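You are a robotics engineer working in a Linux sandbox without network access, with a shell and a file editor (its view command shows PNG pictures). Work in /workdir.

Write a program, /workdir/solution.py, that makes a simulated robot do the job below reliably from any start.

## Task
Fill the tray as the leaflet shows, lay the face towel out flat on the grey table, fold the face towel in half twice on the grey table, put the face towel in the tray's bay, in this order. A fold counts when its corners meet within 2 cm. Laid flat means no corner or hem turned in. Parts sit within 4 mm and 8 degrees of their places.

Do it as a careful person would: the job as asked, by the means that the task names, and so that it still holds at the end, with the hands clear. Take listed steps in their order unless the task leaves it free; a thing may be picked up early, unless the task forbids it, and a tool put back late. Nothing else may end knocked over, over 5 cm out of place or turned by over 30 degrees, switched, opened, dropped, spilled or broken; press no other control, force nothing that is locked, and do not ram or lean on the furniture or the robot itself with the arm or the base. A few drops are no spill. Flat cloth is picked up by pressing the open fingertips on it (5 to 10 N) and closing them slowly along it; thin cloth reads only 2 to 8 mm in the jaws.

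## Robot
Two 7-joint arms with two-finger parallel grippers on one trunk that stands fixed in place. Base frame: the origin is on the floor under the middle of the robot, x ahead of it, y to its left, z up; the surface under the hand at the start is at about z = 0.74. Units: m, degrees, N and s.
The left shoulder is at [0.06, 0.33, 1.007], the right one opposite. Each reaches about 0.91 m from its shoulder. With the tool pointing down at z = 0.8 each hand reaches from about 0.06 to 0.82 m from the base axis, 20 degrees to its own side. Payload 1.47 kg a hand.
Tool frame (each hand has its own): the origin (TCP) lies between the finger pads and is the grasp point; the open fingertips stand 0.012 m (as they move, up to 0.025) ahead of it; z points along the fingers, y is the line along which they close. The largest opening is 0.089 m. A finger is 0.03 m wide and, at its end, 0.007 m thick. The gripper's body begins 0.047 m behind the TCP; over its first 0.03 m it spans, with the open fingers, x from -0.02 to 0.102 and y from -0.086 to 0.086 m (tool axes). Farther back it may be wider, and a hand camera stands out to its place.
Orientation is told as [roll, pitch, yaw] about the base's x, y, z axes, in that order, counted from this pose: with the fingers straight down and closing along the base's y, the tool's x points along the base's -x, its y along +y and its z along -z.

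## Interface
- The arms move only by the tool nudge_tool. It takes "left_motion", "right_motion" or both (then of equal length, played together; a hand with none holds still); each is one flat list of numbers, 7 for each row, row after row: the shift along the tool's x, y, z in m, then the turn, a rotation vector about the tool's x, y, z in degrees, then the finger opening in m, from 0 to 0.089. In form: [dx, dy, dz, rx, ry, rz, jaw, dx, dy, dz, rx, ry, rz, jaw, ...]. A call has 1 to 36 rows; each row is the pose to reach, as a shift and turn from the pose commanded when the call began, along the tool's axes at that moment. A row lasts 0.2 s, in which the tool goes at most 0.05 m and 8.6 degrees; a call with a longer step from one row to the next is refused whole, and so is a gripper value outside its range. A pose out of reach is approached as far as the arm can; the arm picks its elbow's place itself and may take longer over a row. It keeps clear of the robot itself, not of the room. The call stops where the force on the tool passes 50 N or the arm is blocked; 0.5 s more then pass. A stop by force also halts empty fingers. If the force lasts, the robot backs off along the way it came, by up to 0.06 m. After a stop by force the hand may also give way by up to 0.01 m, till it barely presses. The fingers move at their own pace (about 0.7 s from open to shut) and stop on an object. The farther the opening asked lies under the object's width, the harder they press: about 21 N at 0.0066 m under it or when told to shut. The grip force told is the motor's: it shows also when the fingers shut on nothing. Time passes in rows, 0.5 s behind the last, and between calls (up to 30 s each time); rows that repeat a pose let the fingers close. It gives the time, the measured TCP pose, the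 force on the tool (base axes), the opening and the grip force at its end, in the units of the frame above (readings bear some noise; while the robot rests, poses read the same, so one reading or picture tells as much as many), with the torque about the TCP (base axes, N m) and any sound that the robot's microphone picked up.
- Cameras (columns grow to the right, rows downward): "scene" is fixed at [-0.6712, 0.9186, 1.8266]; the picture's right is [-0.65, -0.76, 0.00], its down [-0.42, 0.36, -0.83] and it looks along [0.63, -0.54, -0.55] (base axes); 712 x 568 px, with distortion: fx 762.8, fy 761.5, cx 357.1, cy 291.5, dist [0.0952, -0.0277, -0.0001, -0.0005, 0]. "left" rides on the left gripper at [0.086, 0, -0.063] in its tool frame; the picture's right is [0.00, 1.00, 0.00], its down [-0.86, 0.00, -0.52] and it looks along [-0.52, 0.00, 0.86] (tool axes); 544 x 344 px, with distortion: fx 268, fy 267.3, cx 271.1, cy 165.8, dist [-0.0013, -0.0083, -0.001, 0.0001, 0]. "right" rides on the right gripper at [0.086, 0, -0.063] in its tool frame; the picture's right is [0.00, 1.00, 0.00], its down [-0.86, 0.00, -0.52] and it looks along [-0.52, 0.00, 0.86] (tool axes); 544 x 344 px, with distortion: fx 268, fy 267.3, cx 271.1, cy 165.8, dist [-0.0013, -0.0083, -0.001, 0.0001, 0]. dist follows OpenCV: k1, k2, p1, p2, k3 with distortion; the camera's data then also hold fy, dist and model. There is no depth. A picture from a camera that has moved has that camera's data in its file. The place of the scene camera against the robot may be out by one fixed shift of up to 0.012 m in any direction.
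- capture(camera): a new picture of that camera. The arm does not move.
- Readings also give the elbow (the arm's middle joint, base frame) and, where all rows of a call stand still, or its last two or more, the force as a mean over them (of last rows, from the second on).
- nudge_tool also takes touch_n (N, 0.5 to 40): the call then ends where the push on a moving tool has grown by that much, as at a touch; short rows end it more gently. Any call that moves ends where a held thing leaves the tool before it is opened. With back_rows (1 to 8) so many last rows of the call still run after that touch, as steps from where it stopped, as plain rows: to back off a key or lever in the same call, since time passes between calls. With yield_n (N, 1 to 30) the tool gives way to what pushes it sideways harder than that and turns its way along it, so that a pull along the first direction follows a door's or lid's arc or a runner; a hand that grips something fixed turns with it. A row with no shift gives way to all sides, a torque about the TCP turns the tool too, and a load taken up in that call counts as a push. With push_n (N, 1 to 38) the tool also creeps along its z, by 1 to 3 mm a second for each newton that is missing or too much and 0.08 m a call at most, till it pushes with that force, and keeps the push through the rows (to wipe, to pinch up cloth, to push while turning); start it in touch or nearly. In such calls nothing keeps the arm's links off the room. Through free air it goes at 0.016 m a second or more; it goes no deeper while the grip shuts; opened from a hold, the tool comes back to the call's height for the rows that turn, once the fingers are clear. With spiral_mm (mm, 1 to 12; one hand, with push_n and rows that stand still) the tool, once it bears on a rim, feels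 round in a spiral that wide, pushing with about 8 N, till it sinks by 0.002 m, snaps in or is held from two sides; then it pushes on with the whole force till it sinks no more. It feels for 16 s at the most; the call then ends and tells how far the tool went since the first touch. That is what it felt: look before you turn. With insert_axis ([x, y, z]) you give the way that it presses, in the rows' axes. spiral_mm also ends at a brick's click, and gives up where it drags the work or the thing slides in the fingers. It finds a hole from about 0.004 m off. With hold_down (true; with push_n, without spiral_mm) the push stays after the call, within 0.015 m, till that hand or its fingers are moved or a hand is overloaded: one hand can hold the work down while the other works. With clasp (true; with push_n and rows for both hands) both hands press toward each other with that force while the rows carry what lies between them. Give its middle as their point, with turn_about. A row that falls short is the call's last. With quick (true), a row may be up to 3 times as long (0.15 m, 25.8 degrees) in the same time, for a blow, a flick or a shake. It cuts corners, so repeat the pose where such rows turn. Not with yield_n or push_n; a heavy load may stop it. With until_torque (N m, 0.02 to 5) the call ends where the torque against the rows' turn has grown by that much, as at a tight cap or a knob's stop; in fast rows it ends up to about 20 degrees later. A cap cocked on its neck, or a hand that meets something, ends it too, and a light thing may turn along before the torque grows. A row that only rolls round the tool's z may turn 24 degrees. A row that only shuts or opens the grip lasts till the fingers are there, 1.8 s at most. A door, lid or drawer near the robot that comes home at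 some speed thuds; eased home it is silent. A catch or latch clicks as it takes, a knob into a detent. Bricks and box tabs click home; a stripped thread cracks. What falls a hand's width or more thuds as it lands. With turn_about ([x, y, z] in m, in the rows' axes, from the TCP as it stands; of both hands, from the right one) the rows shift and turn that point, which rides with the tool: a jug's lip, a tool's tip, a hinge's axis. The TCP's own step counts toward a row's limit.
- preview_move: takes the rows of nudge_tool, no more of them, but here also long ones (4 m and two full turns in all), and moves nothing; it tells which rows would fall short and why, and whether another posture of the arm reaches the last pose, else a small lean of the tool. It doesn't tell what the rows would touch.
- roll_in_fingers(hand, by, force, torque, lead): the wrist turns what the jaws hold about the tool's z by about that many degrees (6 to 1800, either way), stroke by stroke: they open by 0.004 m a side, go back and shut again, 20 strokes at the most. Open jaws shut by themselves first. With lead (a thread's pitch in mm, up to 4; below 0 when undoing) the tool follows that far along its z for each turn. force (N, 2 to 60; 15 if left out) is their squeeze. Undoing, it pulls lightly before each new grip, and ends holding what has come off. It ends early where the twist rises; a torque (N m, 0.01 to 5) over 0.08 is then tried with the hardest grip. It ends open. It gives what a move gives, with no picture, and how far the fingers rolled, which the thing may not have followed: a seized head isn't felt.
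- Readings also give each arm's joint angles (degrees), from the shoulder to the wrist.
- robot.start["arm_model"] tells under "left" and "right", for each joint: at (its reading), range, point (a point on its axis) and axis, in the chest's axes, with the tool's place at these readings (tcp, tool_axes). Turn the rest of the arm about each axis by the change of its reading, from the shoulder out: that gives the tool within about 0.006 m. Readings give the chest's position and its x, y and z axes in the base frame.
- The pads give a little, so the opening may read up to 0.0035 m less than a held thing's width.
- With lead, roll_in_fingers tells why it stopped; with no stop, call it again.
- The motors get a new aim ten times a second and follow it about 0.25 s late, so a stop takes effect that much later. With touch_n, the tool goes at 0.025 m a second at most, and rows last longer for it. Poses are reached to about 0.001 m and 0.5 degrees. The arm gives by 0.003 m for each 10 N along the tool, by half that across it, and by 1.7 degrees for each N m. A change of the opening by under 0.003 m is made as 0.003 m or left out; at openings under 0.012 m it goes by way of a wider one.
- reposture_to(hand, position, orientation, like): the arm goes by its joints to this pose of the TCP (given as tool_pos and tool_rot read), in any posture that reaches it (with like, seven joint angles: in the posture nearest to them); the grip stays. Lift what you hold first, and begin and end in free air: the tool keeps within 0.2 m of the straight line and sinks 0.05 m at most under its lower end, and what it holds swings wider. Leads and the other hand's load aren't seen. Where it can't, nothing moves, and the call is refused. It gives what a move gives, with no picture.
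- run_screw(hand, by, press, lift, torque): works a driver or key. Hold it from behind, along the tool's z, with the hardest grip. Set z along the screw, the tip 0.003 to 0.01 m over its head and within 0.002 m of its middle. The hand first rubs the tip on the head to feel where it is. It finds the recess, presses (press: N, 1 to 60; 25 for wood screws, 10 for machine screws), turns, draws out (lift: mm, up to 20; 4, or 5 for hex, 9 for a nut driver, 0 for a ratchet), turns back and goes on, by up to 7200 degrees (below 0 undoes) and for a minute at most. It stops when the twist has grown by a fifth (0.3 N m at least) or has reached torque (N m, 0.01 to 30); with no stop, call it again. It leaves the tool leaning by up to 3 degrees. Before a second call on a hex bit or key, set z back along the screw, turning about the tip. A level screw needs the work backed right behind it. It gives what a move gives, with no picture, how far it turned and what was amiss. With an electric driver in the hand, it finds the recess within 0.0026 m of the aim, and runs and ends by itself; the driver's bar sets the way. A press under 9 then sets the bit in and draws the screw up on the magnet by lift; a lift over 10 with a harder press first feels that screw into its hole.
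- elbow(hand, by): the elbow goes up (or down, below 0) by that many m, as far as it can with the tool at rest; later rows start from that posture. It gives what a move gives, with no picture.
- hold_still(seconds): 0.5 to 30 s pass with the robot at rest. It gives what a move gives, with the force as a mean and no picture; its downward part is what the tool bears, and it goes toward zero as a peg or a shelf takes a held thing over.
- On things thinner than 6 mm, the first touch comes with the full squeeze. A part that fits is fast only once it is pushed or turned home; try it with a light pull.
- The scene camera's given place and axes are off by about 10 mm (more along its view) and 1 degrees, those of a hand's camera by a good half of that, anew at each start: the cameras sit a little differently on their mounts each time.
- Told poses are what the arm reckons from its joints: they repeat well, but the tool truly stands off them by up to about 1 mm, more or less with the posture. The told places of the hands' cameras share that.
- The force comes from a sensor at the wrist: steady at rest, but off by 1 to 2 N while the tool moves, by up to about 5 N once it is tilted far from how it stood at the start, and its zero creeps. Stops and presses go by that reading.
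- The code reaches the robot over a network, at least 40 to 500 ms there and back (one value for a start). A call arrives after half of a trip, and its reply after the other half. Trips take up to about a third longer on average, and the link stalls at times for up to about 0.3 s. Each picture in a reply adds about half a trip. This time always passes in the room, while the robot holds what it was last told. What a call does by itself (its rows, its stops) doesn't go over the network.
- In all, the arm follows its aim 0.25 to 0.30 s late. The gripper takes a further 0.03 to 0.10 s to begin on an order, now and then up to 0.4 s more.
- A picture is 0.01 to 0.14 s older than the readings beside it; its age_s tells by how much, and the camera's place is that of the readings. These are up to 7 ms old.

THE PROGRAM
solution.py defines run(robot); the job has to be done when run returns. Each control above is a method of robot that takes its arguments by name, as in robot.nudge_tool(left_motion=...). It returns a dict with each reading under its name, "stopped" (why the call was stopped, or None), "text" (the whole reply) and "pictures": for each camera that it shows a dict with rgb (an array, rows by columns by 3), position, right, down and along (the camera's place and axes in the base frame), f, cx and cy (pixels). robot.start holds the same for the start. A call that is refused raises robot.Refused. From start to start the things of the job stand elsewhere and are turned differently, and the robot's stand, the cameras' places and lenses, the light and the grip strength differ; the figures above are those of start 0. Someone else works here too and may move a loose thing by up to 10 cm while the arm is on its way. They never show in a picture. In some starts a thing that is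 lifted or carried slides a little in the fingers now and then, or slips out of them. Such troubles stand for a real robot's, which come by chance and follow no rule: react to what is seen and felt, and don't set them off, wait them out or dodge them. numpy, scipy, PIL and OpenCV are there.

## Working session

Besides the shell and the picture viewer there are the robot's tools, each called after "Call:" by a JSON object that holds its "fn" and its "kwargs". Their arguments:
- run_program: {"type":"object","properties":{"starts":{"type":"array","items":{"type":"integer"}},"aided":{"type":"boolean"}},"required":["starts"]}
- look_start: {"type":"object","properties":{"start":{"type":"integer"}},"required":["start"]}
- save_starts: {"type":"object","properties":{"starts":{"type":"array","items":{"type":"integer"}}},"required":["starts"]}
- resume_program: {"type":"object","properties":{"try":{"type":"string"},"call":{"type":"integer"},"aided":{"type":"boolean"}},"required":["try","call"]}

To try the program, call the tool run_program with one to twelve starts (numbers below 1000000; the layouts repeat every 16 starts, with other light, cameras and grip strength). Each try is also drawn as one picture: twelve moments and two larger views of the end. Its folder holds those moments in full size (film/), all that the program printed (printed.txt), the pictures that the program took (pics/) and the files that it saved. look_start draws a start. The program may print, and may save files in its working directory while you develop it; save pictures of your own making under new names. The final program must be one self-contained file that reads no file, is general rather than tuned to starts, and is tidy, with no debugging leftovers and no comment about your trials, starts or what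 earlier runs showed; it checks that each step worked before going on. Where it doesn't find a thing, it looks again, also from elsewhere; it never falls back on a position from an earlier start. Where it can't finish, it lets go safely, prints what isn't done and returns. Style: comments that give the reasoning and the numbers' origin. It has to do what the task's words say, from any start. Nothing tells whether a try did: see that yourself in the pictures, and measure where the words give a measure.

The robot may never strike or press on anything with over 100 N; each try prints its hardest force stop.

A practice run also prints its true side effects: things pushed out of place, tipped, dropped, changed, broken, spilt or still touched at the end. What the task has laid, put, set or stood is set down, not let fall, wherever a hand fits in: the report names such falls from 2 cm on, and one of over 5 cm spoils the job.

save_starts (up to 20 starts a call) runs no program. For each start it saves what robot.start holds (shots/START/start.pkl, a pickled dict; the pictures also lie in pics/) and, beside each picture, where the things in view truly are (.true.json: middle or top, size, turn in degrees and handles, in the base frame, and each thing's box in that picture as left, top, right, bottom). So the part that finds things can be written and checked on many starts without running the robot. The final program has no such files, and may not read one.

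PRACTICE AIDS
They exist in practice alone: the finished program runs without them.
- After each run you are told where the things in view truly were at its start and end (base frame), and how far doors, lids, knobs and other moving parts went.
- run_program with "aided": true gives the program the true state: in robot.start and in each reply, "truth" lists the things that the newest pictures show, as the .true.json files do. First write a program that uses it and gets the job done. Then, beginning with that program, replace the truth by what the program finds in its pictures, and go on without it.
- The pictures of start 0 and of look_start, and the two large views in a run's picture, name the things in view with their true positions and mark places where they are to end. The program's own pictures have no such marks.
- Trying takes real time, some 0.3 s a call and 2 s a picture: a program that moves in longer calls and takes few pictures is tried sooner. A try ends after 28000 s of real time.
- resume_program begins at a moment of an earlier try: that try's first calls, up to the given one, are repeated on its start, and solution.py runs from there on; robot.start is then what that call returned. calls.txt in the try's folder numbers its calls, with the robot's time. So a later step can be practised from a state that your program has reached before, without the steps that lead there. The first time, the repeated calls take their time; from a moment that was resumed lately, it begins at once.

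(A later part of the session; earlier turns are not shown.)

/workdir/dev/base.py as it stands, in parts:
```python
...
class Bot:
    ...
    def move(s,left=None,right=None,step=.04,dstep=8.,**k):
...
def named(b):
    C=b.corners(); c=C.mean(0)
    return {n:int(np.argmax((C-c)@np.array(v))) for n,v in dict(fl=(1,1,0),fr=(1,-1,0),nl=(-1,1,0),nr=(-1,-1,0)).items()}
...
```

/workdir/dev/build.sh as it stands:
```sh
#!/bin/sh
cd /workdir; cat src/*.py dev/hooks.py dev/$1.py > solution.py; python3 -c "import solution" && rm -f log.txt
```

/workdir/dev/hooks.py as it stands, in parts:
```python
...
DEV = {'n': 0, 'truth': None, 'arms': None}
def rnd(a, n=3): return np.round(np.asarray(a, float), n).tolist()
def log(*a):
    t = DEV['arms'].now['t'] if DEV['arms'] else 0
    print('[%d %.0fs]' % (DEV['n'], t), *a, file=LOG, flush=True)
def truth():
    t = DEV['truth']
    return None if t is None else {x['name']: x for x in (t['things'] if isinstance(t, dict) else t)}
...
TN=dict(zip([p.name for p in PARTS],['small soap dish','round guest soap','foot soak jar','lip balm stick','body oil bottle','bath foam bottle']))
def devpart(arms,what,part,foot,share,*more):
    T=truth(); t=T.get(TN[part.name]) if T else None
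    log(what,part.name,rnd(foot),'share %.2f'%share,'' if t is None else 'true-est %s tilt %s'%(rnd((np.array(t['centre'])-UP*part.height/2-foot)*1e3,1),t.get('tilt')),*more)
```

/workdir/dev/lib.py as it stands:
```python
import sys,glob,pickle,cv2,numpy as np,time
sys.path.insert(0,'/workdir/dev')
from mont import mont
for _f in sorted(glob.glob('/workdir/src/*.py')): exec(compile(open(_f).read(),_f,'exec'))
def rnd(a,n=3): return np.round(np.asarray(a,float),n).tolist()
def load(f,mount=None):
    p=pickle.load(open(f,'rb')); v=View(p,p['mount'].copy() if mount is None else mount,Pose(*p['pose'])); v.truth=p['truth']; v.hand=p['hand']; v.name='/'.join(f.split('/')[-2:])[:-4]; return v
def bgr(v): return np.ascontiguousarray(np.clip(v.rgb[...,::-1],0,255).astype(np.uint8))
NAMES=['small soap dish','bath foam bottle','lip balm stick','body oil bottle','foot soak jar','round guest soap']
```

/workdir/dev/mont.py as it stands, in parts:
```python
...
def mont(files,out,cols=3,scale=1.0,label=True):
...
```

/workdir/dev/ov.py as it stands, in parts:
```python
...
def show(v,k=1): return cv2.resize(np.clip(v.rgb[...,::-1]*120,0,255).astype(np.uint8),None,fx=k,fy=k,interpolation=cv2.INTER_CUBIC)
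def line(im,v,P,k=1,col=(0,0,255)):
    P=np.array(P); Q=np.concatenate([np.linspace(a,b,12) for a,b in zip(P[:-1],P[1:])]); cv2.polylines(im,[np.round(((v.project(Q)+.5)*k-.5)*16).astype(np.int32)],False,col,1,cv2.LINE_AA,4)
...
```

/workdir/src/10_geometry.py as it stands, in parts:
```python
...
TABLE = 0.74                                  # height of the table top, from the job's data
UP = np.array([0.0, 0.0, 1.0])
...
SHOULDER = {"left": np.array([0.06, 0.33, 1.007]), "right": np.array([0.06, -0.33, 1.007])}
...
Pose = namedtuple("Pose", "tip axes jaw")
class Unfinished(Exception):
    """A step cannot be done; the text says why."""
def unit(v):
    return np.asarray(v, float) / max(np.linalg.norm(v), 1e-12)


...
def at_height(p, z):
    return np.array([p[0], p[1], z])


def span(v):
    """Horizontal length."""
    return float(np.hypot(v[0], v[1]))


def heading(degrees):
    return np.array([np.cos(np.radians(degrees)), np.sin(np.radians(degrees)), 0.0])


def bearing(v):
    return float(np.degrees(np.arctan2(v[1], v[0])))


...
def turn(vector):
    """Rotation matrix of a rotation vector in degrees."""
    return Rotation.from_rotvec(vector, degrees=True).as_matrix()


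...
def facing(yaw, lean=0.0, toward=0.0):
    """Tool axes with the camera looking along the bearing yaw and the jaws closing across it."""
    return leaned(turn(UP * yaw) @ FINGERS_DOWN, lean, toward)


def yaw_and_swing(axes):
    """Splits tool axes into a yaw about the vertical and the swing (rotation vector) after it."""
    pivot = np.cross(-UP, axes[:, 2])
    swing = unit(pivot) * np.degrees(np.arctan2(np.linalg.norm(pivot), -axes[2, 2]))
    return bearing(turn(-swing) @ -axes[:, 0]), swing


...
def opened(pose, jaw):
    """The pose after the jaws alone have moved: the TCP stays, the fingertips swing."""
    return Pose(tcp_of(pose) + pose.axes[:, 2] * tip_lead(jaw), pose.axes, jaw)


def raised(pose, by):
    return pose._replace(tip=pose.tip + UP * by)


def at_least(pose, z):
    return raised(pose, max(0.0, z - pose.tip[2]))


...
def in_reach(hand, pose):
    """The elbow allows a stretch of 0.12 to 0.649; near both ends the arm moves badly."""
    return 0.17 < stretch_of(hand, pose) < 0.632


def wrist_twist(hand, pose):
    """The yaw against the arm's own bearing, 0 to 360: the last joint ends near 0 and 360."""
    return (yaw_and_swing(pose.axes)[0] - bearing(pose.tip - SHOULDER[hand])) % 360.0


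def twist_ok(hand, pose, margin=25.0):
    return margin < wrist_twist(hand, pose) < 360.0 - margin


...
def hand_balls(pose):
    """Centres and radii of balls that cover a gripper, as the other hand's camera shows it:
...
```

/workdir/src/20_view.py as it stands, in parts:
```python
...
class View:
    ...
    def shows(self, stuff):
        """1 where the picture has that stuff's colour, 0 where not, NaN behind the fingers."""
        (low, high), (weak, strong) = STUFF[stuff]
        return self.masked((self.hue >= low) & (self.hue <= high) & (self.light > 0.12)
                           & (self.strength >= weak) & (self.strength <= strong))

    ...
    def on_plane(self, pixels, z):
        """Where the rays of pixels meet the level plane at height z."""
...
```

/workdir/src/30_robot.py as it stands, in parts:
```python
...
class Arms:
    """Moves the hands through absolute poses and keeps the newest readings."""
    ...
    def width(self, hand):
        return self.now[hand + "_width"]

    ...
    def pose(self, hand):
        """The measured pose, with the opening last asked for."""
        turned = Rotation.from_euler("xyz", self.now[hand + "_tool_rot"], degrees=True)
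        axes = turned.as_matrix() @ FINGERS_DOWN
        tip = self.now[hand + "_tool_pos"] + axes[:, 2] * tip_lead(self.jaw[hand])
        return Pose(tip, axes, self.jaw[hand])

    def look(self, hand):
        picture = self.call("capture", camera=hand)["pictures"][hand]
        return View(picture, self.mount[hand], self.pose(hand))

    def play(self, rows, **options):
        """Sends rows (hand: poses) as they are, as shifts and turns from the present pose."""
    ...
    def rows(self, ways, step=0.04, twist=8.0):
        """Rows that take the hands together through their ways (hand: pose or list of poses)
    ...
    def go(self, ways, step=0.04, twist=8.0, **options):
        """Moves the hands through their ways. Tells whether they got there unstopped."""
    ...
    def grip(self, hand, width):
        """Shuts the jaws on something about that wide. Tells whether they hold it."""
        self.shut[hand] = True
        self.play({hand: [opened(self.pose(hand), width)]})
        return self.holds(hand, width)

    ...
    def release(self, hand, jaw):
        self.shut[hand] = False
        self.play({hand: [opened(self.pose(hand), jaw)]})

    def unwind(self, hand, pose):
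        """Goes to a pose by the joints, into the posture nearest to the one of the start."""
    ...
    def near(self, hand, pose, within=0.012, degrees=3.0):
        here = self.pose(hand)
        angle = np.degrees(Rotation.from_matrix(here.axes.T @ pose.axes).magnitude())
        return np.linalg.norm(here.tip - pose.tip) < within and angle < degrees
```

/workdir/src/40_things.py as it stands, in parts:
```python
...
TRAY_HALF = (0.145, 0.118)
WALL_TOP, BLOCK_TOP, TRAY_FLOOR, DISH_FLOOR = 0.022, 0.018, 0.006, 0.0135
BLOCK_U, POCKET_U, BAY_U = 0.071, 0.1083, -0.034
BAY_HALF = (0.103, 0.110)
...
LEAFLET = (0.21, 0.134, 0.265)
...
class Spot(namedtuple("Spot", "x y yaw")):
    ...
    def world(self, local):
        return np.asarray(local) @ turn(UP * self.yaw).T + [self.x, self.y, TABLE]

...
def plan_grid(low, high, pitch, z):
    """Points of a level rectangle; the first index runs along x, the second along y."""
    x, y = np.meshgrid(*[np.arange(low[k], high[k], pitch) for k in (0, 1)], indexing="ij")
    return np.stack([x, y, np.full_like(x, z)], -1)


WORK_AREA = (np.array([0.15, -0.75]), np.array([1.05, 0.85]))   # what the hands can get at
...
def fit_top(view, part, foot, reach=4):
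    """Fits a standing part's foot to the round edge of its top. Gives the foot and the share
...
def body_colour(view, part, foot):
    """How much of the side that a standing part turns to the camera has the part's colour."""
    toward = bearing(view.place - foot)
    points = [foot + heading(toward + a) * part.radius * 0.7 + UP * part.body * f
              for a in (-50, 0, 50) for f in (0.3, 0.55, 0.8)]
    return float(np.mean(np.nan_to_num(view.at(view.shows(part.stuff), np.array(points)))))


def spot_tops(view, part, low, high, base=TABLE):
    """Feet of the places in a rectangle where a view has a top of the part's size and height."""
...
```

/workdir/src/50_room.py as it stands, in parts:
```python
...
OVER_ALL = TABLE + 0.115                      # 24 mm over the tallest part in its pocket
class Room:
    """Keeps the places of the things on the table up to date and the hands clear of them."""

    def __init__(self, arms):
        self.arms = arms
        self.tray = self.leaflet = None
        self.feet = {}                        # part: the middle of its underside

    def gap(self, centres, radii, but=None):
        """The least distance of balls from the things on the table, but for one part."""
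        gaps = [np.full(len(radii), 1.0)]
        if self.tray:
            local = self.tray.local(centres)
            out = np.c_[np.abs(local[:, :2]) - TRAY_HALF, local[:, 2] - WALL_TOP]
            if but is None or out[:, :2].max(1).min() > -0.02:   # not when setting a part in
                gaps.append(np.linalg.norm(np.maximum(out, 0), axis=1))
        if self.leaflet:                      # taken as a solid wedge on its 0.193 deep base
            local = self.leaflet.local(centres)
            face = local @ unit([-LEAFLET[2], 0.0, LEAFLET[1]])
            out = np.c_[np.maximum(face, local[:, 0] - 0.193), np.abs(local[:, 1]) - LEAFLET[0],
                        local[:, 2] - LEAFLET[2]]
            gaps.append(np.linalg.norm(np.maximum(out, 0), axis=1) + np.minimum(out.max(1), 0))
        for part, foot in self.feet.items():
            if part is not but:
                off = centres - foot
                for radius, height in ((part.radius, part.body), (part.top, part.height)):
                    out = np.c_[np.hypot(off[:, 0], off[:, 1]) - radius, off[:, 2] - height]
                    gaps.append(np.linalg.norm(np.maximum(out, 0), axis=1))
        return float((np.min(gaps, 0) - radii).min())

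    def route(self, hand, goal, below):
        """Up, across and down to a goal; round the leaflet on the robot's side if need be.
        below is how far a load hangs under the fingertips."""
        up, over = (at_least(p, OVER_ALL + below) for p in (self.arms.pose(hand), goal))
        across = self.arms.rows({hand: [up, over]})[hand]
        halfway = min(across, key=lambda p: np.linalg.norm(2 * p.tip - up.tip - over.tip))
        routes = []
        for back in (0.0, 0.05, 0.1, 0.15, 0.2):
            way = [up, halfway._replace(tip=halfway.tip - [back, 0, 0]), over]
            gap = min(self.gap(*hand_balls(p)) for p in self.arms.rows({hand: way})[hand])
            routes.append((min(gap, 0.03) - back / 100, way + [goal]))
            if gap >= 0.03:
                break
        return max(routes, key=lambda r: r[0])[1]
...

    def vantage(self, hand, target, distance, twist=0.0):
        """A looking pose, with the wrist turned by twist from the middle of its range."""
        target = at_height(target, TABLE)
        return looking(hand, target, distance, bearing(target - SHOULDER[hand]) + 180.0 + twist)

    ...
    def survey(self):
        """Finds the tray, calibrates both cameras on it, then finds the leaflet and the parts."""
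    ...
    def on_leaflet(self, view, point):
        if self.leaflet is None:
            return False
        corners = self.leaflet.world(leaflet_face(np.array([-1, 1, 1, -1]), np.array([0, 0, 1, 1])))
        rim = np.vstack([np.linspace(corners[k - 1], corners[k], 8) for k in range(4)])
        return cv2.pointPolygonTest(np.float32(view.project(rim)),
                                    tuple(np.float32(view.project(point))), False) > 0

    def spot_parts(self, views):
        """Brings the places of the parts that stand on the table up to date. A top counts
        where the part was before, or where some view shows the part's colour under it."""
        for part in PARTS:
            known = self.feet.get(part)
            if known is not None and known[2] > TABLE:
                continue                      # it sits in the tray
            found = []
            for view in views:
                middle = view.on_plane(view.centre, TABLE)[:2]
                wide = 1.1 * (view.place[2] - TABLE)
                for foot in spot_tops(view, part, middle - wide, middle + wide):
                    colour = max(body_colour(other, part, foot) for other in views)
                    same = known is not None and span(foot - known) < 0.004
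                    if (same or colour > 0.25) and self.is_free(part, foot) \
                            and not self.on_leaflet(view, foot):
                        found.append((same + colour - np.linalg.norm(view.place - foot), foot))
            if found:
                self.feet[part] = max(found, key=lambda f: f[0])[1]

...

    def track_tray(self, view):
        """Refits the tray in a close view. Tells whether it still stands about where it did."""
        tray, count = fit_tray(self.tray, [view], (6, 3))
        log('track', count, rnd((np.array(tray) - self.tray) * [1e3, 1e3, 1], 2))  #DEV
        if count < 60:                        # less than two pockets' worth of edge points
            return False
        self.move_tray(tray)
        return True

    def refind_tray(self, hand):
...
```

```bash
cd /workdir; cat >> src/40_things.py <<'EOF'

def spot_lying(view, part, base):
    """A bottle on its side: the middle of its body and the bearing of its cap, or None."""
    blobs, count = ndimage.label(ndimage.binary_opening(view.shows(part.stuff) > 0, iterations=2))
    pitch, best = 0.0015, (1.0, None)         # a perfect match scores 1.5
    patch = plan_grid((-0.0675, -0.0675), (0.068, 0.068), pitch, 0.0)
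    for label in 1 + np.argsort(-np.bincount(blobs.ravel(), minlength=count + 1)[1:])[:3]:
        rough = view.on_plane(np.argwhere(blobs == label).mean(0)[::-1], base + part.radius)
        colour = np.nan_to_num(view.at(view.shows(part.stuff), rough + patch))
        white = np.nan_to_num(view.at(view.shows("grey") * view.white, rough + patch))
        white = np.clip(2.5 * (white - np.median(white)), 0, 1)
        for cap in range(0, 360, 3):
            along, across = np.moveaxis(patch @ turn(UP * cap), -1, 0)[:2]
            out = np.maximum(np.abs(along) - part.body / 2, np.abs(across) - part.radius)
            lid = ((along > part.body / 2) & (along < part.height - part.body / 2)
                   & (np.abs(across) < part.top))
            score = sum(weight * cv2.filter2D(image, -1, np.float32(area / area.sum()))
                        for weight, image, area in ((1.0, colour, out < 0), (0.5, white, lid),
                                                    (-1.0, colour, (out > 0) & (out < 0.006))))
            at = np.unravel_index(np.argmax(score), score.shape)
            best = max(best, (score[at], (rough + patch[at], cap)), key=lambda b: b[0])
    log('lying', part.name, rnd(best[0], 2), best[1] and (rnd(best[1][0]), best[1][1]))  #DEV
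    return best[1]

EOF
python3 - <<'EOF'
s=open('/workdir/src/50_room.py').read()
a=s.index('    def __init__'); b=s.index('    def vantage')
s=s[:a]+'''    def __init__(self, arms):
        self.arms = arms
        self.tray = self.leaflet = None
        self.feet = {}                        # standing part: the middle of its underside
        self.seated = set()                   # parts that are in their places

    def surface(self, point):
        """The point under this one at which a part would come to rest."""
        u, v, _ = self.tray.local(point)
        if abs(u) > TRAY_HALF[0] or abs(v) > TRAY_HALF[1]:
            return at_height(point, TABLE)
        sunk = u < BLOCK_U or any(np.hypot(u - POCKET_U, v - p.pocket) < p.radius / 2 for p in PARTS)
        return at_height(point, TABLE + (TRAY_FLOOR if sunk else BLOCK_TOP))

    def gap(self, centres, radii, but=()):
        """The least distance of balls from the things on the table, but for those named."""
        gaps = [np.full(len(radii), 1.0)]
        if self.tray and self.tray not in but:
            local = self.tray.local(centres)
            out = np.c_[np.abs(local[:, :2]) - TRAY_HALF, local[:, 2] - WALL_TOP]
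            hollow = (np.abs(local[:, :2] - [BAY_U, 0.0]) - BAY_HALF).max(1)
            gaps.append(np.hypot(np.linalg.norm(np.maximum(out, 0), axis=1), np.minimum(hollow, 0)))
        if self.leaflet:                      # taken as a solid wedge on its 0.193 deep base
            local = self.leaflet.local(centres)
            face = local @ unit([-LEAFLET[2], 0.0, LEAFLET[1]])
            out = np.c_[np.maximum(face, local[:, 0] - 0.193), np.abs(local[:, 1]) - LEAFLET[0],
                        local[:, 2] - LEAFLET[2]]
            gaps.append(np.linalg.norm(np.maximum(out, 0), axis=1) + np.minimum(out.max(1), 0))
        for part, foot in self.feet.items():
            if part not in but:
                off = centres - foot
                for radius, height in ((part.radius, part.body), (part.top, part.height)):
                    out = np.c_[np.hypot(off[:, 0], off[:, 1]) - radius, off[:, 2] - height]
                    gaps.append(np.linalg.norm(np.maximum(out, 0), axis=1))
        return float((np.min(gaps, 0) - radii).min())

    def route(self, hand, goal, height=OVER_ALL):
        """Up, across and down to a goal; round the leaflet on the robot's side if need be."""
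        up, over = (at_least(p, height) for p in (self.arms.pose(hand), goal))
        across = self.arms.rows({hand: [up, over]})[hand]
        halfway = min(across, key=lambda p: np.linalg.norm(2 * p.tip - up.tip - over.tip))
        routes = []
        for back in (0.0, 0.05, 0.1, 0.15, 0.2):
            way = [up, halfway._replace(tip=halfway.tip - [back, 0, 0]), over]
            gap = min(self.gap(*hand_balls(p)) for p in self.arms.rows({hand: way})[hand])
            routes.append((min(gap, 0.02) - back / 100, way + [goal]))
            if gap >= 0.02:
                break
        return max(routes, key=lambda r: r[0])[1]

    def travel(self, goals):
        """Takes empty hands to poses. An arm that has wound itself up goes there by its joints."""
        if self.arms.go({hand: self.route(hand, goal) for hand, goal in goals.items()}, 0.045):
            return
        for hand, goal in goals.items():
            if not self.arms.near(hand, goal) and not self.arms.go({hand: self.route(hand, goal)}):
                self.arms.unwind(hand, at_least(goal, OVER_ALL + 0.06))
                if not self.arms.go({hand: goal}):
                    raise Unfinished(f"the {hand} arm cannot get to {np.round(goal.tip, 2)}")

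    def carry(self, hand, goal, load, radius):
        """Carries a part to above a goal, no higher than 22 mm over what lies on the way, so
        that it does not fall far if it slips. load: points of its axis, in the tool's axes."""
        def clear(pose):
            centres, radii = hand_balls(pose)
            centres = np.vstack([centres, pose.tip + load @ pose.axes.T])
            radii = np.r_[radii, np.full(len(load), radius)]
            return min(self.gap(centres, radii), np.min(centres[:, 2] - radii) - TABLE) > 0.022

        start = self.arms.pose(hand)
        halfway = self.route(hand, goal)[1]
        halfway = halfway._replace(tip=at_height(halfway.tip, goal.tip[2]))
        low = [start] + self.arms.rows({hand: [halfway, goal]}, 0.025)[hand]
        lifts = [next((h for h in np.arange(0.01, 0.125, 0.01) if clear(raised(p, h))), 0.12) for p in low]
        return self.arms.go({hand: [raised(p, h) for p, h in
                                    zip(low, ndimage.maximum_filter1d(lifts, 3))]}, 0.03)

'''+s[b:]
a=s.index('    def spot_parts'); b=s.index('    def track_tray')
s=s[:a]+'''    def spot_parts(self, views, bases=(TABLE,)):
        """Brings the places of the loose standing parts up to date. A top counts where the
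        part was before, or where some view shows the part's colour under it."""
        for part in set(PARTS) - self.seated:
            known, found = self.feet.get(part), []
            for view in views:
                middle = view.on_plane(view.centre, TABLE)[:2]
                wide = 1.1 * (view.place[2] - TABLE)
                for base in bases:
                    for foot in spot_tops(view, part, middle - wide, middle + wide, base):
                        foot, share = fit_top(view, part, self.surface(foot))
                        colour = max(body_colour(other, part, foot) for other in views)
                        same = known is not None and span(foot - known) < 0.004
                        if share > 0.7 and (same or colour > 0.25) and self.may_lie(view, foot):
                            found.append((same + colour - np.linalg.norm(view.place - foot), foot))
            if found:
                self.feet[part] = max(found, key=lambda f: f[0])[1]

    def may_lie(self, view, point):
        """Whether a part seen there is real: not print on the leaflet, not on another table."""
        return (np.all(point[:2] > WORK_AREA[0]) and np.all(point[:2] < WORK_AREA[1])
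                and not self.on_leaflet(view, point))

    def search(self, part, last=None):
        """Looks for a part round a place, then over all the table on the tray's side. A
        standing part is noted; of a fallen bottle, the middle and the cap's bearing are given."""
        last = self.feet.pop(part, last)
        places = [] if last is None else [(last, 0.3, 0), (last + [0.08, -0.05, 0], 0.33, 50)]
        places += [(self.tray.world([u, v, 0]), 0.4, twist) for u, v, twist in (
            (0.25, -0.2, 0), (-0.05, -0.25, 40), (0.1, -0.38, -40), (0.3, -0.05, 0), (0.0, 0.15, 0))]
        views = []
        for place, distance, twist in places:
            views = views[-2:] + [self.view("right", place, distance, twist)]
            self.spot_parts(views, (TABLE, TABLE + BLOCK_TOP))
            if part in self.feet:
                return None
            lying = part in BOTTLES and spot_lying(views[-1], part, TABLE)
            if lying and self.may_lie(views[-1], lying[0]):
                lying = spot_lying(self.view("right", lying[0], 0.22), part, self.surface(lying[0])[2])
                if lying:                     # seen from straight above too
                    return lying
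        raise Unfinished(f"the {part.name} was not found")

'''+s[b:]
s=s.replace('''        for part, foot in self.feet.items():
            if foot[2] > TABLE:
                self.feet[part] = tray.world(self.tray.local(foot))
''','''        for part in self.seated:
            self.feet[part] = tray.world(self.tray.local(self.feet[part]))
''')
s=s.replace("for part in set(PARTS) - self.seated:","for part in [p for p in PARTS if p not in self.seated]:")
open('/workdir/src/50_room.py','w').write(s)
EOF
cat > src/60_fill.py <<'EOF'

# ---------------------------------------------------------------------------------------
# Filling the tray. The parts stand on the right, so the right hand does it.
# ---------------------------------------------------------------------------------------

def best_of(options):
    return max(options, key=lambda option: option[0])


class Filler:
    HAND = "right"
    LOOSE = 0.016                             # the jaws pass a part with 8 mm to each side
    ROOMY = 0.015                             # more room round the hand than this gains nothing

    def __init__(self, room):
        self.room, self.arms = room, room.arms

    def seat(self, part):
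        """Where a part's foot belongs, and how deep that lies under the rim round it."""
        if part is SOAP:
            return self.room.feet[DISH] + UP * DISH_FLOOR, DISH.height - DISH_FLOOR
        return self.room.tray.world([POCKET_U, part.pocket, TRAY_FLOOR]), BLOCK_TOP - TRAY_FLOOR

    def ease(self, hold, but=()):
        """Scores a hold that is come to from above, in metres of room; -1 is out of reach."""
        if not (twist_ok(self.HAND, hold) and in_reach(self.HAND, hold)
                and in_reach(self.HAND, raised(hold, 0.11))):
            return -1.0
        loose = opened(hold, hold.jaw + self.LOOSE)
        gap = min(self.room.gap(*hand_balls(raised(loose, h)), but) for h in (0, 0.02, 0.05, 0.1))
        return min(gap, self.ROOMY) - 2e-5 * abs(wrist_twist(self.HAND, hold) - 180)

    def best_hold(self, part, foot, tilt):
        """The score and pose of the best hold on a part that stands at foot, with the fingers
        tilted about their closing line. Parts are round, so the yaw is free."""
        in_place = foot[2] > TABLE and self.room.tray.local(foot)[0] > BLOCK_U
        but = (part, DISH, self.room.tray) if in_place else (part,)
        yaws = bearing(foot - SHOULDER[self.HAND]) + np.arange(50, 311, 10)
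        holds = [Pose(foot + UP * part.grip, facing(y, tilt, y), 2 * part.radius) for y in yaws]
        return best_of((self.ease(hold, but), hold) for hold in holds)

    def best_spare(self, part, tilt, under, twists):
        """The score and pose for setting a part down on free table beside the tray. under is
        the point, in the tool's axes, that is to meet the table."""
        options = []
        for spot in self.room.tray.world(plan_grid((-0.04, -0.32), (0.2, -0.19), 0.06, 0.0)).reshape(-1, 3):
            free = self.room.gap(spot[None] + UP * 0.02, np.array([0.05]))
            for yaw in bearing(spot - SHOULDER[self.HAND]) + np.array(twists):
                axes = facing(yaw, tilt, yaw)
                hold = Pose(spot - axes @ under, axes, 2 * part.radius)
                options.append((min(self.ease(hold), free), hold))
        return best_of(options)

    def plan(self, part):
        """The least tilt at which the hand has reach and room at both ends of the move."""
        best = (-0.5, None)
        for tilt in (0, -8, 8, -16, 16, -24, 24, -32, 32, -40, -48):
            if best[0] < self.ROOMY - 2e-4 * abs(tilt):
                ends = [self.best_hold(part, foot, tilt)[0] for foot in (self.room.feet[part], self.seat(part)[0])]
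                best = best_of([best, (min(ends) - 2e-4 * abs(tilt), tilt)])
        log('plan', part.name, rnd(best[0], 4), best[1])  #DEV
        if best[1] is None:
            raise Unfinished(f"the {part.name} or its place is out of reach")
        return best[1]

    def take(self, hold, top):
        """Comes down on a part whose top is at that height and grips it. Tells if that worked."""
        hand, loose = self.HAND, opened(hold, hold.jaw + self.LOOSE)
        self.arms.go({hand: at_least(loose, top + 0.015)})
        if self.arms.go({hand: loose}, step=0.005, touch_n=5.0) and self.arms.grip(hand, hold.jaw):
            return True
        log('grip failed', self.arms.width(hand))  #DEV
        self.arms.release(hand, loose.jaw)
        return False

    def let_go(self, hold):
        self.arms.release(self.HAND, hold.jaw + 0.012)
        self.arms.go({self.HAND: at_least(self.arms.pose(self.HAND), OVER_ALL)}, step=0.025)

    def set_down(self, part, goal, load):
        """Carries the held part to a pose over bare table and lowers it till it touches."""
        hand = self.HAND
        self.room.carry(hand, goal, load, part.radius)
        if self.arms.holds(hand, goal.jaw):
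            here = self.arms.pose(hand)
            down = here._replace(tip=at_height(here.tip, goal.tip[2] - 0.006))
            self.arms.go({hand: down}, step=0.003, touch_n=3.0)
        self.let_go(goal)

    def pick(self, part):
        """One attempt to take a standing part. Gives the tilt of the hold, or None."""
        hand, room = self.HAND, self.room
        tilt, planned = self.plan(part), dict(room.feet)
        hold = self.best_hold(part, planned[part], tilt)[1]
        room.travel({hand: at_least(opened(hold, hold.jaw + self.LOOSE), OVER_ALL)})
        view = self.arms.look(hand)
        room.spot_parts([view])
        foot, share = fit_top(view, part, room.feet[part])
        devpart(self.arms, 'seen', part, foot, share, 'yaw', round(yaw_and_swing(hold.axes)[0]))  #DEV
        if share < 0.6:
            del room.feet[part]
        elif all(span(room.feet[p] - planned.get(p, UP)) < 0.008 for p in room.feet):   # none moved
            if self.take(hold._replace(tip=foot + UP * part.grip), foot[2] + part.height):
                del room.feet[part]
                return tilt
        return None

    def stand_up(self, part, middle, cap):
        """Takes a fallen bottle aslant from its cap's end and turns it upright about the jaws'
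        closing line. The 90 degrees are shared out so that the camera clears the table both
        times. Where the arm cannot come from that end, it only lays the bottle more handily."""
        rest = self.room.surface(middle)
        foot = middle - heading(cap) * part.body / 2
        ways = [(0, -55, 35, (100, 140, 180, 220, 260)), (180, 30, -60, (150, 180, 210))]
        ways += [(flip, tilt, tilt, twists) for tilt in (0, -25, 20)
                 for flip, twists in ((0, (180,)), (180, (50, 310)))]
        options = []
        for flip, tilt, then, twists in ways:
            corner = 0.002 + 0.015 * abs(np.sin(np.radians(tilt)))   # of the 30 mm wide finger
            hold = Pose(rest + UP * corner, facing(cap + flip, tilt, cap + flip), 2 * part.radius)
            under = ((foot if then != tilt else rest) - hold.tip) @ hold.axes
            score, goal = self.best_spare(part, then, under, twists)
            options.append((min(score, self.ease(hold)) - 0.008 * (then == tilt), hold, goal))
        score, hold, goal = best_of(options)
        log('stand up', rnd(score, 4), rnd(hold.tip), rnd(hold.axes[:, 2], 2), rnd(goal.tip), rnd(goal.axes[:, 2], 2))  #DEV
        if score < -0.5:
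            raise Unfinished(f"the {part.name} has fallen out of reach")
        self.room.travel({self.HAND: at_least(opened(hold, hold.jaw + self.LOOSE), OVER_ALL)})
        if self.take(hold, middle[2] + part.radius + 0.01):
            axis = foot + np.outer([part.radius / 2, part.height - part.radius / 2], heading(cap))
            self.set_down(part, goal, (axis - hold.tip) @ hold.axes)

    def insert(self, hold, depth):
        """Lowers the held part into its place. Tells whether it went past the rim."""
        hand = self.HAND

        def lower():
            here = self.arms.pose(hand)
            self.arms.go({hand: here._replace(tip=at_height(here.tip, hold.tip[2] - 0.003))},
                         step=0.002, touch_n=4.0)
            log('touch', rnd((self.arms.pose(hand).tip - hold.tip) * 1e3, 1))  #DEV
            return self.arms.pose(hand).tip[2] - hold.tip[2] < 0.45 * depth

        self.arms.go({hand: raised(hold, depth + 0.008)}, step=0.025)
        if lower() or lower():                # brushing the rim also ends the first descent
            return True
        here = self.arms.pose(hand)
        self.arms.play({hand: [here] * 4}, push_n=6.0, spiral_mm=4.0,
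                       insert_axis=[float(v) for v in -here.axes[2]])
        log('spiral', rnd((self.arms.pose(hand).tip - hold.tip) * 1e3, 1))  #DEV
        return self.arms.pose(hand).tip[2] - hold.tip[2] < 0.45 * depth

    def place(self, part, tilt):
        """One attempt to set the held part in. Whatever happens, the hand ends empty."""
        hand, room = self.HAND, self.room
        hold = self.best_hold(part, self.seat(part)[0], tilt)[1]
        up = hold.axes[2]                     # the part's axis, in the tool's axes
        load = np.outer(np.array([part.radius, part.height]) - part.grip, up)
        there = room.carry(hand, raised(hold, 0.04), load, part.radius)
        if not self.arms.holds(hand, hold.jaw):
            log('LOST', part.name, (truth() or {}).get(TN[part.name]))  #DEV
            return self.let_go(hold)
        view = self.arms.look(hand)
        steady = there and room.track_tray(view)
        if steady and part is SOAP:
            room.feet[DISH] = fit_top(view, DISH, room.feet[DISH])[0]
        devpart(self.arms, 'in hand', part, self.arms.pose(hand).tip - UP * part.grip, 0, 'yaw', round(yaw_and_swing(hold.axes)[0]))  #DEV
        seat, depth = self.seat(part)
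        hold = hold._replace(tip=seat + UP * part.grip)
        if steady and self.insert(hold, depth):
            self.let_go(hold)
            foot, share = fit_top(self.arms.look(hand), part, seat)
            devpart(self.arms, 'placed', part, foot, share, 'vs seat', rnd((foot - seat) * 1e3, 1))  #DEV
            if self.is_seated(part, foot, share):
                room.feet[part] = seat
                room.seated.add(part)
        else:
            # It has slid in the fingers, or the tray has been moved: start afresh.
            log('PUT BACK', part.name, there, steady)  #DEV
            self.set_down(part, self.best_spare(part, tilt, -up * part.grip, (90, 135, 180, 225, 270))[1], load)
            room.refind_tray(hand)

    def is_seated(self, part, foot, share):
        """A part on the rim would show 8 mm too high, which reads as 4 mm or more aside."""
        return share > 0.6 and span(foot - self.seat(part)[0]) < 0.0035

    def fill(self, part):
        room, last = self.room, None
        for _ in range(14):                   # a fall costs up to three rounds
            lying = None if part in room.feet else room.search(part, last)
            if lying:
                self.stand_up(part, *lying)
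            elif part in room.feet and self.is_seated(part, room.feet[part], 1.0):
                room.seated.add(part)
            elif (tilt := self.pick(part)) is not None:
                self.place(part, tilt)
            if part in room.seated:
                return
            last = at_height(self.arms.pose(self.HAND).tip, TABLE)
        raise Unfinished(f"the {part.name} could not be set into its place")

    def run(self):
        for part in PARTS:
            self.fill(part)

EOF
cat > dev/e12.py <<'EOF'
def run(robot):
    a=Arms(robot); DEV['truth']=robot.start.get('truth'); room=Room(a)
    try:
        room.survey(); F=Filler(room)
        for i,part in enumerate(PARTS):
            if part in BOTTLES and (START+i)%2==0 and part in room.feet:
                # lay it down in a random direction to practise the recovery
                foot=room.feet[part]; rs=np.random.RandomState(START*7+i)
                sc,hold=F.best_hold(part,foot,35)
                if sc>0.003:
                    room.travel({'right':at_least(opened(hold,hold.jaw+.016),OVER_ALL)})
                    if F.take(hold,foot[2]+part.height):
                        del room.feet[part]; up=hold.axes[2]; load=np.outer(np.array([part.radius, part.height]) - part.grip, up)
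                        sc,goal=F.best_spare(part,-55,facing(0,-55,0)[2]*-(part.radius+.003),(120,180,240))
                        F.set_down(part,goal,load)
                        ly=room.search(part,goal.tip)
                        if ly:
                            rest=room.surface(ly[0]); tw=rs.choice([50,90,130,230,270,310]); fl=0
                            h=Pose(rest+UP*.004,facing(ly[1]+fl),2*part.radius)
                            if F.ease(h)>0:
                                room.travel({'right':at_least(opened(h,h.jaw+.016),OVER_ALL)})
                                if F.take(h,.78):
                                    g=F.best_spare(part,0,h.axes[2]*-.004,(tw,))[1]; F.set_down(part,g,np.array([[.03,0,-.01],[-.03,0,-.01]]))
                        log('---- laid down',part.name)
            F.fill(part)
    except Unfinished as e: print('UNFINISHED',e); log('UNFINISHED',e)
EOF
dev/build.sh e12
```

```text
(no output)
```

Call:
{"fn": "run_program", "kwargs": {"starts": [1,9,12,14], "aided": true}}

```text
start 1: the program crashed; ended at 170 s after 91 calls; force stops 0; side effects: gt balm is still touched; picture: runs/014_start1/film.png
truly, at the start (base frame, m): small soap dish middle [0.73, -0.233, 0.751], turned 152.0 degrees; bath foam bottle middle [0.642, -0.333, 0.782], turned -134.0 degrees; lip balm stick middle [0.431, -0.398, 0.771], turned -15.0 degrees; body oil bottle middle [0.346, -0.281, 0.776], turned -133.0 degrees; foot soak jar middle [0.454, -0.317, 0.766], turned -40.0 degrees; round guest soap middle [0.371, -0.397, 0.751], turned 55.0 degrees; face towel middle [0.505, 0.151, 0.761], its own corners [[0.489, 0.205, 0.743], [0.401, 0.146, 0.743], [0.629, 0.029, 0.753], [0.518, 0.242, 0.783]], 31% lying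 open; grey table top [0.62, 0.109, 0.74], turned 90.0 degrees; tray's bay top [0.411, -0.117, 0.746], turned 90.0 degrees; guest tray middle [0.445, -0.116, 0.751], turned -90.0 degrees; leaflet middle [0.806, 0.139, 0.873], turned -97.0 degrees
truly, at the end (base frame, m): bath foam bottle middle [0.642, -0.333, 0.782], turned -134.0 degrees; lip balm stick middle [0.404, -0.432, 0.75], turned 165.0 degrees; body oil bottle middle [0.346, -0.281, 0.776], turned -133.0 degrees; foot soak jar middle [0.552, -0.209, 0.772], turned -31.0 degrees; face towel middle [0.505, 0.151, 0.761], its own corners [[0.489, 0.205, 0.743], [0.401, 0.146, 0.743], [0.629, 0.029, 0.753], [0.518, 0.242, 0.783]], 31% lying open; grey table top [0.62, 0.109, 0.74], turned 90.0 degrees; tray's bay top [0.411, -0.117, 0.746], turned 90.0 degrees; guest tray middle [0.445, -0.116, 0.751], turned -90.0 degrees
Traceback (most recent call last):
  File "solution.py", line 1103, in run
    F.fill(part)
    ~~~~~~^^^^^^
  File "solution.py", line 1030, in fill
    self.stand_up(part, *lying)
    ~~~~~~~~~~~~~^^^^^^^^^^^^^^
  File "solution.py", line 969, in stand_up
    self.set_down(part, goal, (axis - hold.tip) @ hold.axes)
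    ~~~~~~~~~~~~~^^^^^^^^^^^^^^^^^^^^^^^^^^^^^^^^^^^^^^^^^^^
  File "solution.py", line 921, in set_down
    self.room.carry(hand, goal, load, part.radius)
    ~~~~~~~~~~~~~~~^^^^^^^^^^^^^^^^^^^^^^^^^^^^^^^
  File "solution.py", line 710, in carry
    return self.arms.go({hand: [raised(p, h) for p, h in
           ~~~~~~~~~~~~^^^^^^^^^^^^^^^^^^^^^^^^^^^^^^^^^
  File "solution.py", line 377, in go
    reply = self.play({hand: [r[i] for i in part] for hand, r in rows.items()}, **options)
  File "solution.py", line 333, in play
    reply = self.call("nudge_tool", **options)
  File "solution.py", line 1060, in call
    r = _call(self, control, **k)
  File "solution.py", line 301, in call
    reply = getattr(self.robot, control)(**arguments)
Refused: row 3 steps farther than a row can; nothing moved

start 9: the program ran to its end; ended at 182 s after 93 calls; force stops 0; side effects: none; picture: runs/014_start9/film.png
truly, at the start (base frame, m): small soap dish middle [0.433, -0.368, 0.751], turned -77.0 degrees; bath foam bottle middle [0.602, -0.513, 0.782], turned -50.0 degrees; lip balm stick middle [0.594, -0.439, 0.771], turned -164.0 degrees; body oil bottle middle [0.72, -0.326, 0.776], turned -107.0 degrees; foot soak jar middle [0.854, -0.282, 0.766], turned 84.0 degrees; round guest soap middle [0.81, -0.409, 0.751], turned -161.0 degrees; face towel middle [0.631, 0.222, 0.758], its own corners [[0.612, 0.272, 0.743], [0.517, 0.215, 0.743], [0.751, 0.135, 0.753], [0.672, 0.331, 0.747]], 38% lying open; grey table top [0.72, 0.059, 0.74], turned 90.0 degrees; tray's bay top [0.511, -0.166, 0.746], turned 90.0 degrees; guest tray middle [0.545, -0.166, 0.751], turned -90.0 degrees
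truly, at the end (base frame, m): small soap dish middle [0.653, -0.082, 0.757], turned -41.0 degrees; bath foam bottle middle [0.602, -0.513, 0.782], turned -50.0 degrees; lip balm stick middle [0.506, -0.487, 0.75], turned 71.0 degrees; body oil bottle middle [0.72, -0.326, 0.776], turned -107.0 degrees; foot soak jar middle [0.654, -0.257, 0.772], turned 88.0 degrees; round guest soap middle [0.651, -0.083, 0.771], turned -132.0 degrees; face towel middle [0.631, 0.222, 0.758], its own corners [[0.612, 0.272, 0.743], [0.517, 0.215, 0.743], [0.751, 0.135, 0.753], [0.672, 0.331, 0.747]], 38% lying open; grey table top [0.72, 0.059, 0.74], turned 90.0 degrees; tray's bay top [0.511, -0.166, 0.746], turned 90.0 degrees; guest tray middle [0.545, -0.166, 0.751], turned -90.0 degrees; leaflet middle [0.888, 0.007, 0.873], turned -73.0 degrees
UNFINISHED the lip balm was not found

start 12: the program ran to its end; ended at 157 s after 78 calls; force stops 0; side effects: none; picture: runs/014_start12/film.png
truly, at the start (base frame, m): small soap dish middle [0.449, -0.489, 0.751], turned -14.0 degrees; bath foam bottle middle [0.477, -0.58, 0.782], turned 180.0 degrees; lip balm stick middle [0.389, -0.558, 0.771], turned 37.0 degrees; body oil bottle middle [0.37, -0.476, 0.776], turned 45.0 degrees; foot soak jar middle [0.682, -0.385, 0.766], turned -78.0 degrees; round guest soap middle [0.62, -0.423, 0.751], turned 89.0 degrees; face towel middle [0.507, 0.048, 0.759], its own corners [[0.474, 0.109, 0.743], [0.386, 0.036, 0.743], [0.632, -0.03, 0.743], [0.571, 0.157, 0.745]], 38% lying open; grey table top [0.62, -0.041, 0.74], turned 90.0 degrees; tray's bay top [0.411, -0.267, 0.746], turned 90.0 degrees; guest tray middle [0.445, -0.266, 0.751],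 turned -90.0 degrees; leaflet middle [0.788, -0.074, 0.873], turned -81.0 degrees
truly, at the end (base frame, m): small soap dish middle [0.553, -0.184, 0.757], turned 25.0 degrees; bath foam bottle middle [0.477, -0.58, 0.782], turned 180.0 degrees; lip balm stick middle [0.389, -0.558, 0.771], turned 37.0 degrees; body oil bottle middle [0.37, -0.476, 0.776], turned 45.0 degrees; foot soak jar middle [0.579, -0.473, 0.759], turned -106.0 degrees; round guest soap middle [0.552, -0.183, 0.771], turned 116.0 degrees; face towel middle [0.507, 0.048, 0.759], its own corners [[0.474, 0.109, 0.743], [0.386, 0.036, 0.743], [0.632, -0.03, 0.743], [0.571, 0.157, 0.745]], 38% lying open; grey table top [0.62, -0.041, 0.74], turned 90.0 degrees; tray's bay top [0.411, -0.267, 0.746], turned 90.0 degrees; guest tray middle [0.445, -0.266, 0.751], turned -90.0 degrees
UNFINISHED the foot soak jar was not found

start 14: the program ran to its end; ended at 157 s after 82 calls; force stops 0; side effects: none; picture: runs/014_start14/film.png
truly, at the start (base frame, m): small soap dish middle [0.513, -0.412, 0.751], turned 6.0 degrees; bath foam bottle middle [0.419, -0.378, 0.782], turned -71.0 degrees; lip balm stick middle [0.78, -0.339, 0.771], turned -55.0 degrees; body oil bottle middle [0.438, -0.324, 0.776], turned 159.0 degrees; foot soak jar middle [0.412, -0.434, 0.766], turned -180.0 degrees; round guest soap middle [0.663, -0.281, 0.751], turned 115.0 degrees; face towel middle [0.491, 0.204, 0.76], its own corners [[0.464, 0.231, 0.743], [0.383, 0.168, 0.743], [0.622, 0.105, 0.743], [0.488, 0.297, 0.754]], 42% lying open; grey table top [0.62, 0.059, 0.74], turned 90.0 degrees; tray's bay top [0.411, -0.167, 0.746], turned 90.0 degrees; guest tray middle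 [0.445, -0.166, 0.751], turned -90.0 degrees; leaflet middle [0.75, 0.045, 0.873], turned -92.0 degrees
truly, at the end (base frame, m): small soap dish middle [0.552, -0.084, 0.757], turned 42.0 degrees; bath foam bottle middle [0.419, -0.378, 0.782], turned -71.0 degrees; body oil bottle middle [0.438, -0.324, 0.776], turned 159.0 degrees; foot soak jar middle [0.584, -0.481, 0.759], turned -106.0 degrees; round guest soap middle [0.551, -0.084, 0.771], turned -162.0 degrees; face towel middle [0.491, 0.204, 0.76], its own corners [[0.464, 0.231, 0.743], [0.383, 0.168, 0.743], [0.622, 0.105, 0.743], [0.488, 0.297, 0.754]], 42% lying open; grey table top [0.62, 0.059, 0.74], turned 90.0 degrees; tray's bay top [0.411, -0.167, 0.746], turned 90.0 degrees; guest tray middle [0.445, -0.166, 0.751], turned -90.0 degrees; leaflet middle [0.75, 0.045, 0.873], turned -92.0 degrees
UNFINISHED the foot soak jar was not found
```

```bash
cd /workdir; for s in 1 9 12 14; do echo == $s; grep -h "lying\|stand up\|laid\|STOP\|TEXT\|spiral" runs/014_start$s/log.txt | cut -c1-170 | head -7; done; cat > dev/t.py <<'EOF'
from ov import *
log=print
ims=[]
for s,part in ((9,PARTS[3]),(12,PARTS[2]),(1,PARTS[3])):
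    fs=sorted(glob.glob(f'runs/014_start{s}/p*_right.pkl'))
    for f in (fs[-7:-5] if s!=1 else fs[-2:]):
        v=load(f); im=show(v); ims.append(im); m=im.copy(); m[v.shows(part.stuff)>0]=(0,255,0); ims.append(m)
mont([i[40:300,72:472] for i in ims],'tmp/m.png',4)
EOF
python3 dev/t.py
```

```text
== 1
[66 122s] lying lip balm 1.14 ([0.532, -0.439, 0.75], 168)
[68 124s] lying lip balm 1.0 None
[70 128s] lying lip balm 1.07 ([0.53, -0.438, 0.75], 168)
[72 132s] lying lip balm 1.0 ([0.531, -0.439, 0.75], 168)
[80 148s] ---- laid down lip balm
[82 152s] lying lip balm 1.0 None
[84 156s] lying lip balm 1.05 ([0.404, -0.438, 0.75], 72)
== 9
[74 141s] lying lip balm 1.06 ([0.51, -0.488, 0.75], 162)
[76 143s] lying lip balm 1.04 ([0.511, -0.488, 0.75], 162)
[76 143s] ---- laid down lip balm
[77 147s] TEXT right hand out of reach, approached as far as the arm can: row 9 (row 9: the arm is stretched; short by 0.012 m and 1.0 degrees) [6.3, 62.6, -74.2, 26.3, -
[78 148s] TEXT right hand out of reach, approached as far as the arm can: row 2 (row 2: the arm is stretched; short by 0.025 m and 1.0 degrees) [6.6, 62.5, -74.0, 26.7, -
[81 154s] lying lip balm 1.0 None
[83 158s] lying lip balm 1.06 ([0.511, -0.488, 0.75], 162)
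== 12
[56 107s] lying foot soak jar 1.13 ([0.581, -0.475, 0.759], 165)
[58 110s] lying foot soak jar 1.0 None
[60 113s] lying foot soak jar 1.0 None
[62 118s] lying foot soak jar 1.02 ([0.577, -0.475, 0.759], 165)
[64 123s] lying foot soak jar 1.0 None
[66 126s] lying foot soak jar 1.2 ([0.588, -0.476, 0.759], 162)
[68 132s] lying foot soak jar 1.0 None
== 14
[62 112s] lying foot soak jar 1.11 ([0.588, -0.483, 0.759], 162)
[64 116s] lying foot soak jar 1.0 None
[66 119s] lying foot soak jar 1.0 None
[68 124s] lying foot soak jar 1.02 ([0.587, -0.483, 0.759], 162)
[70 129s] lying foot soak jar 1.0 None
[72 133s] lying foot soak jar 1.15 ([0.595, -0.485, 0.759], 162)
[74 138s] lying foot soak jar 1.0 None
```

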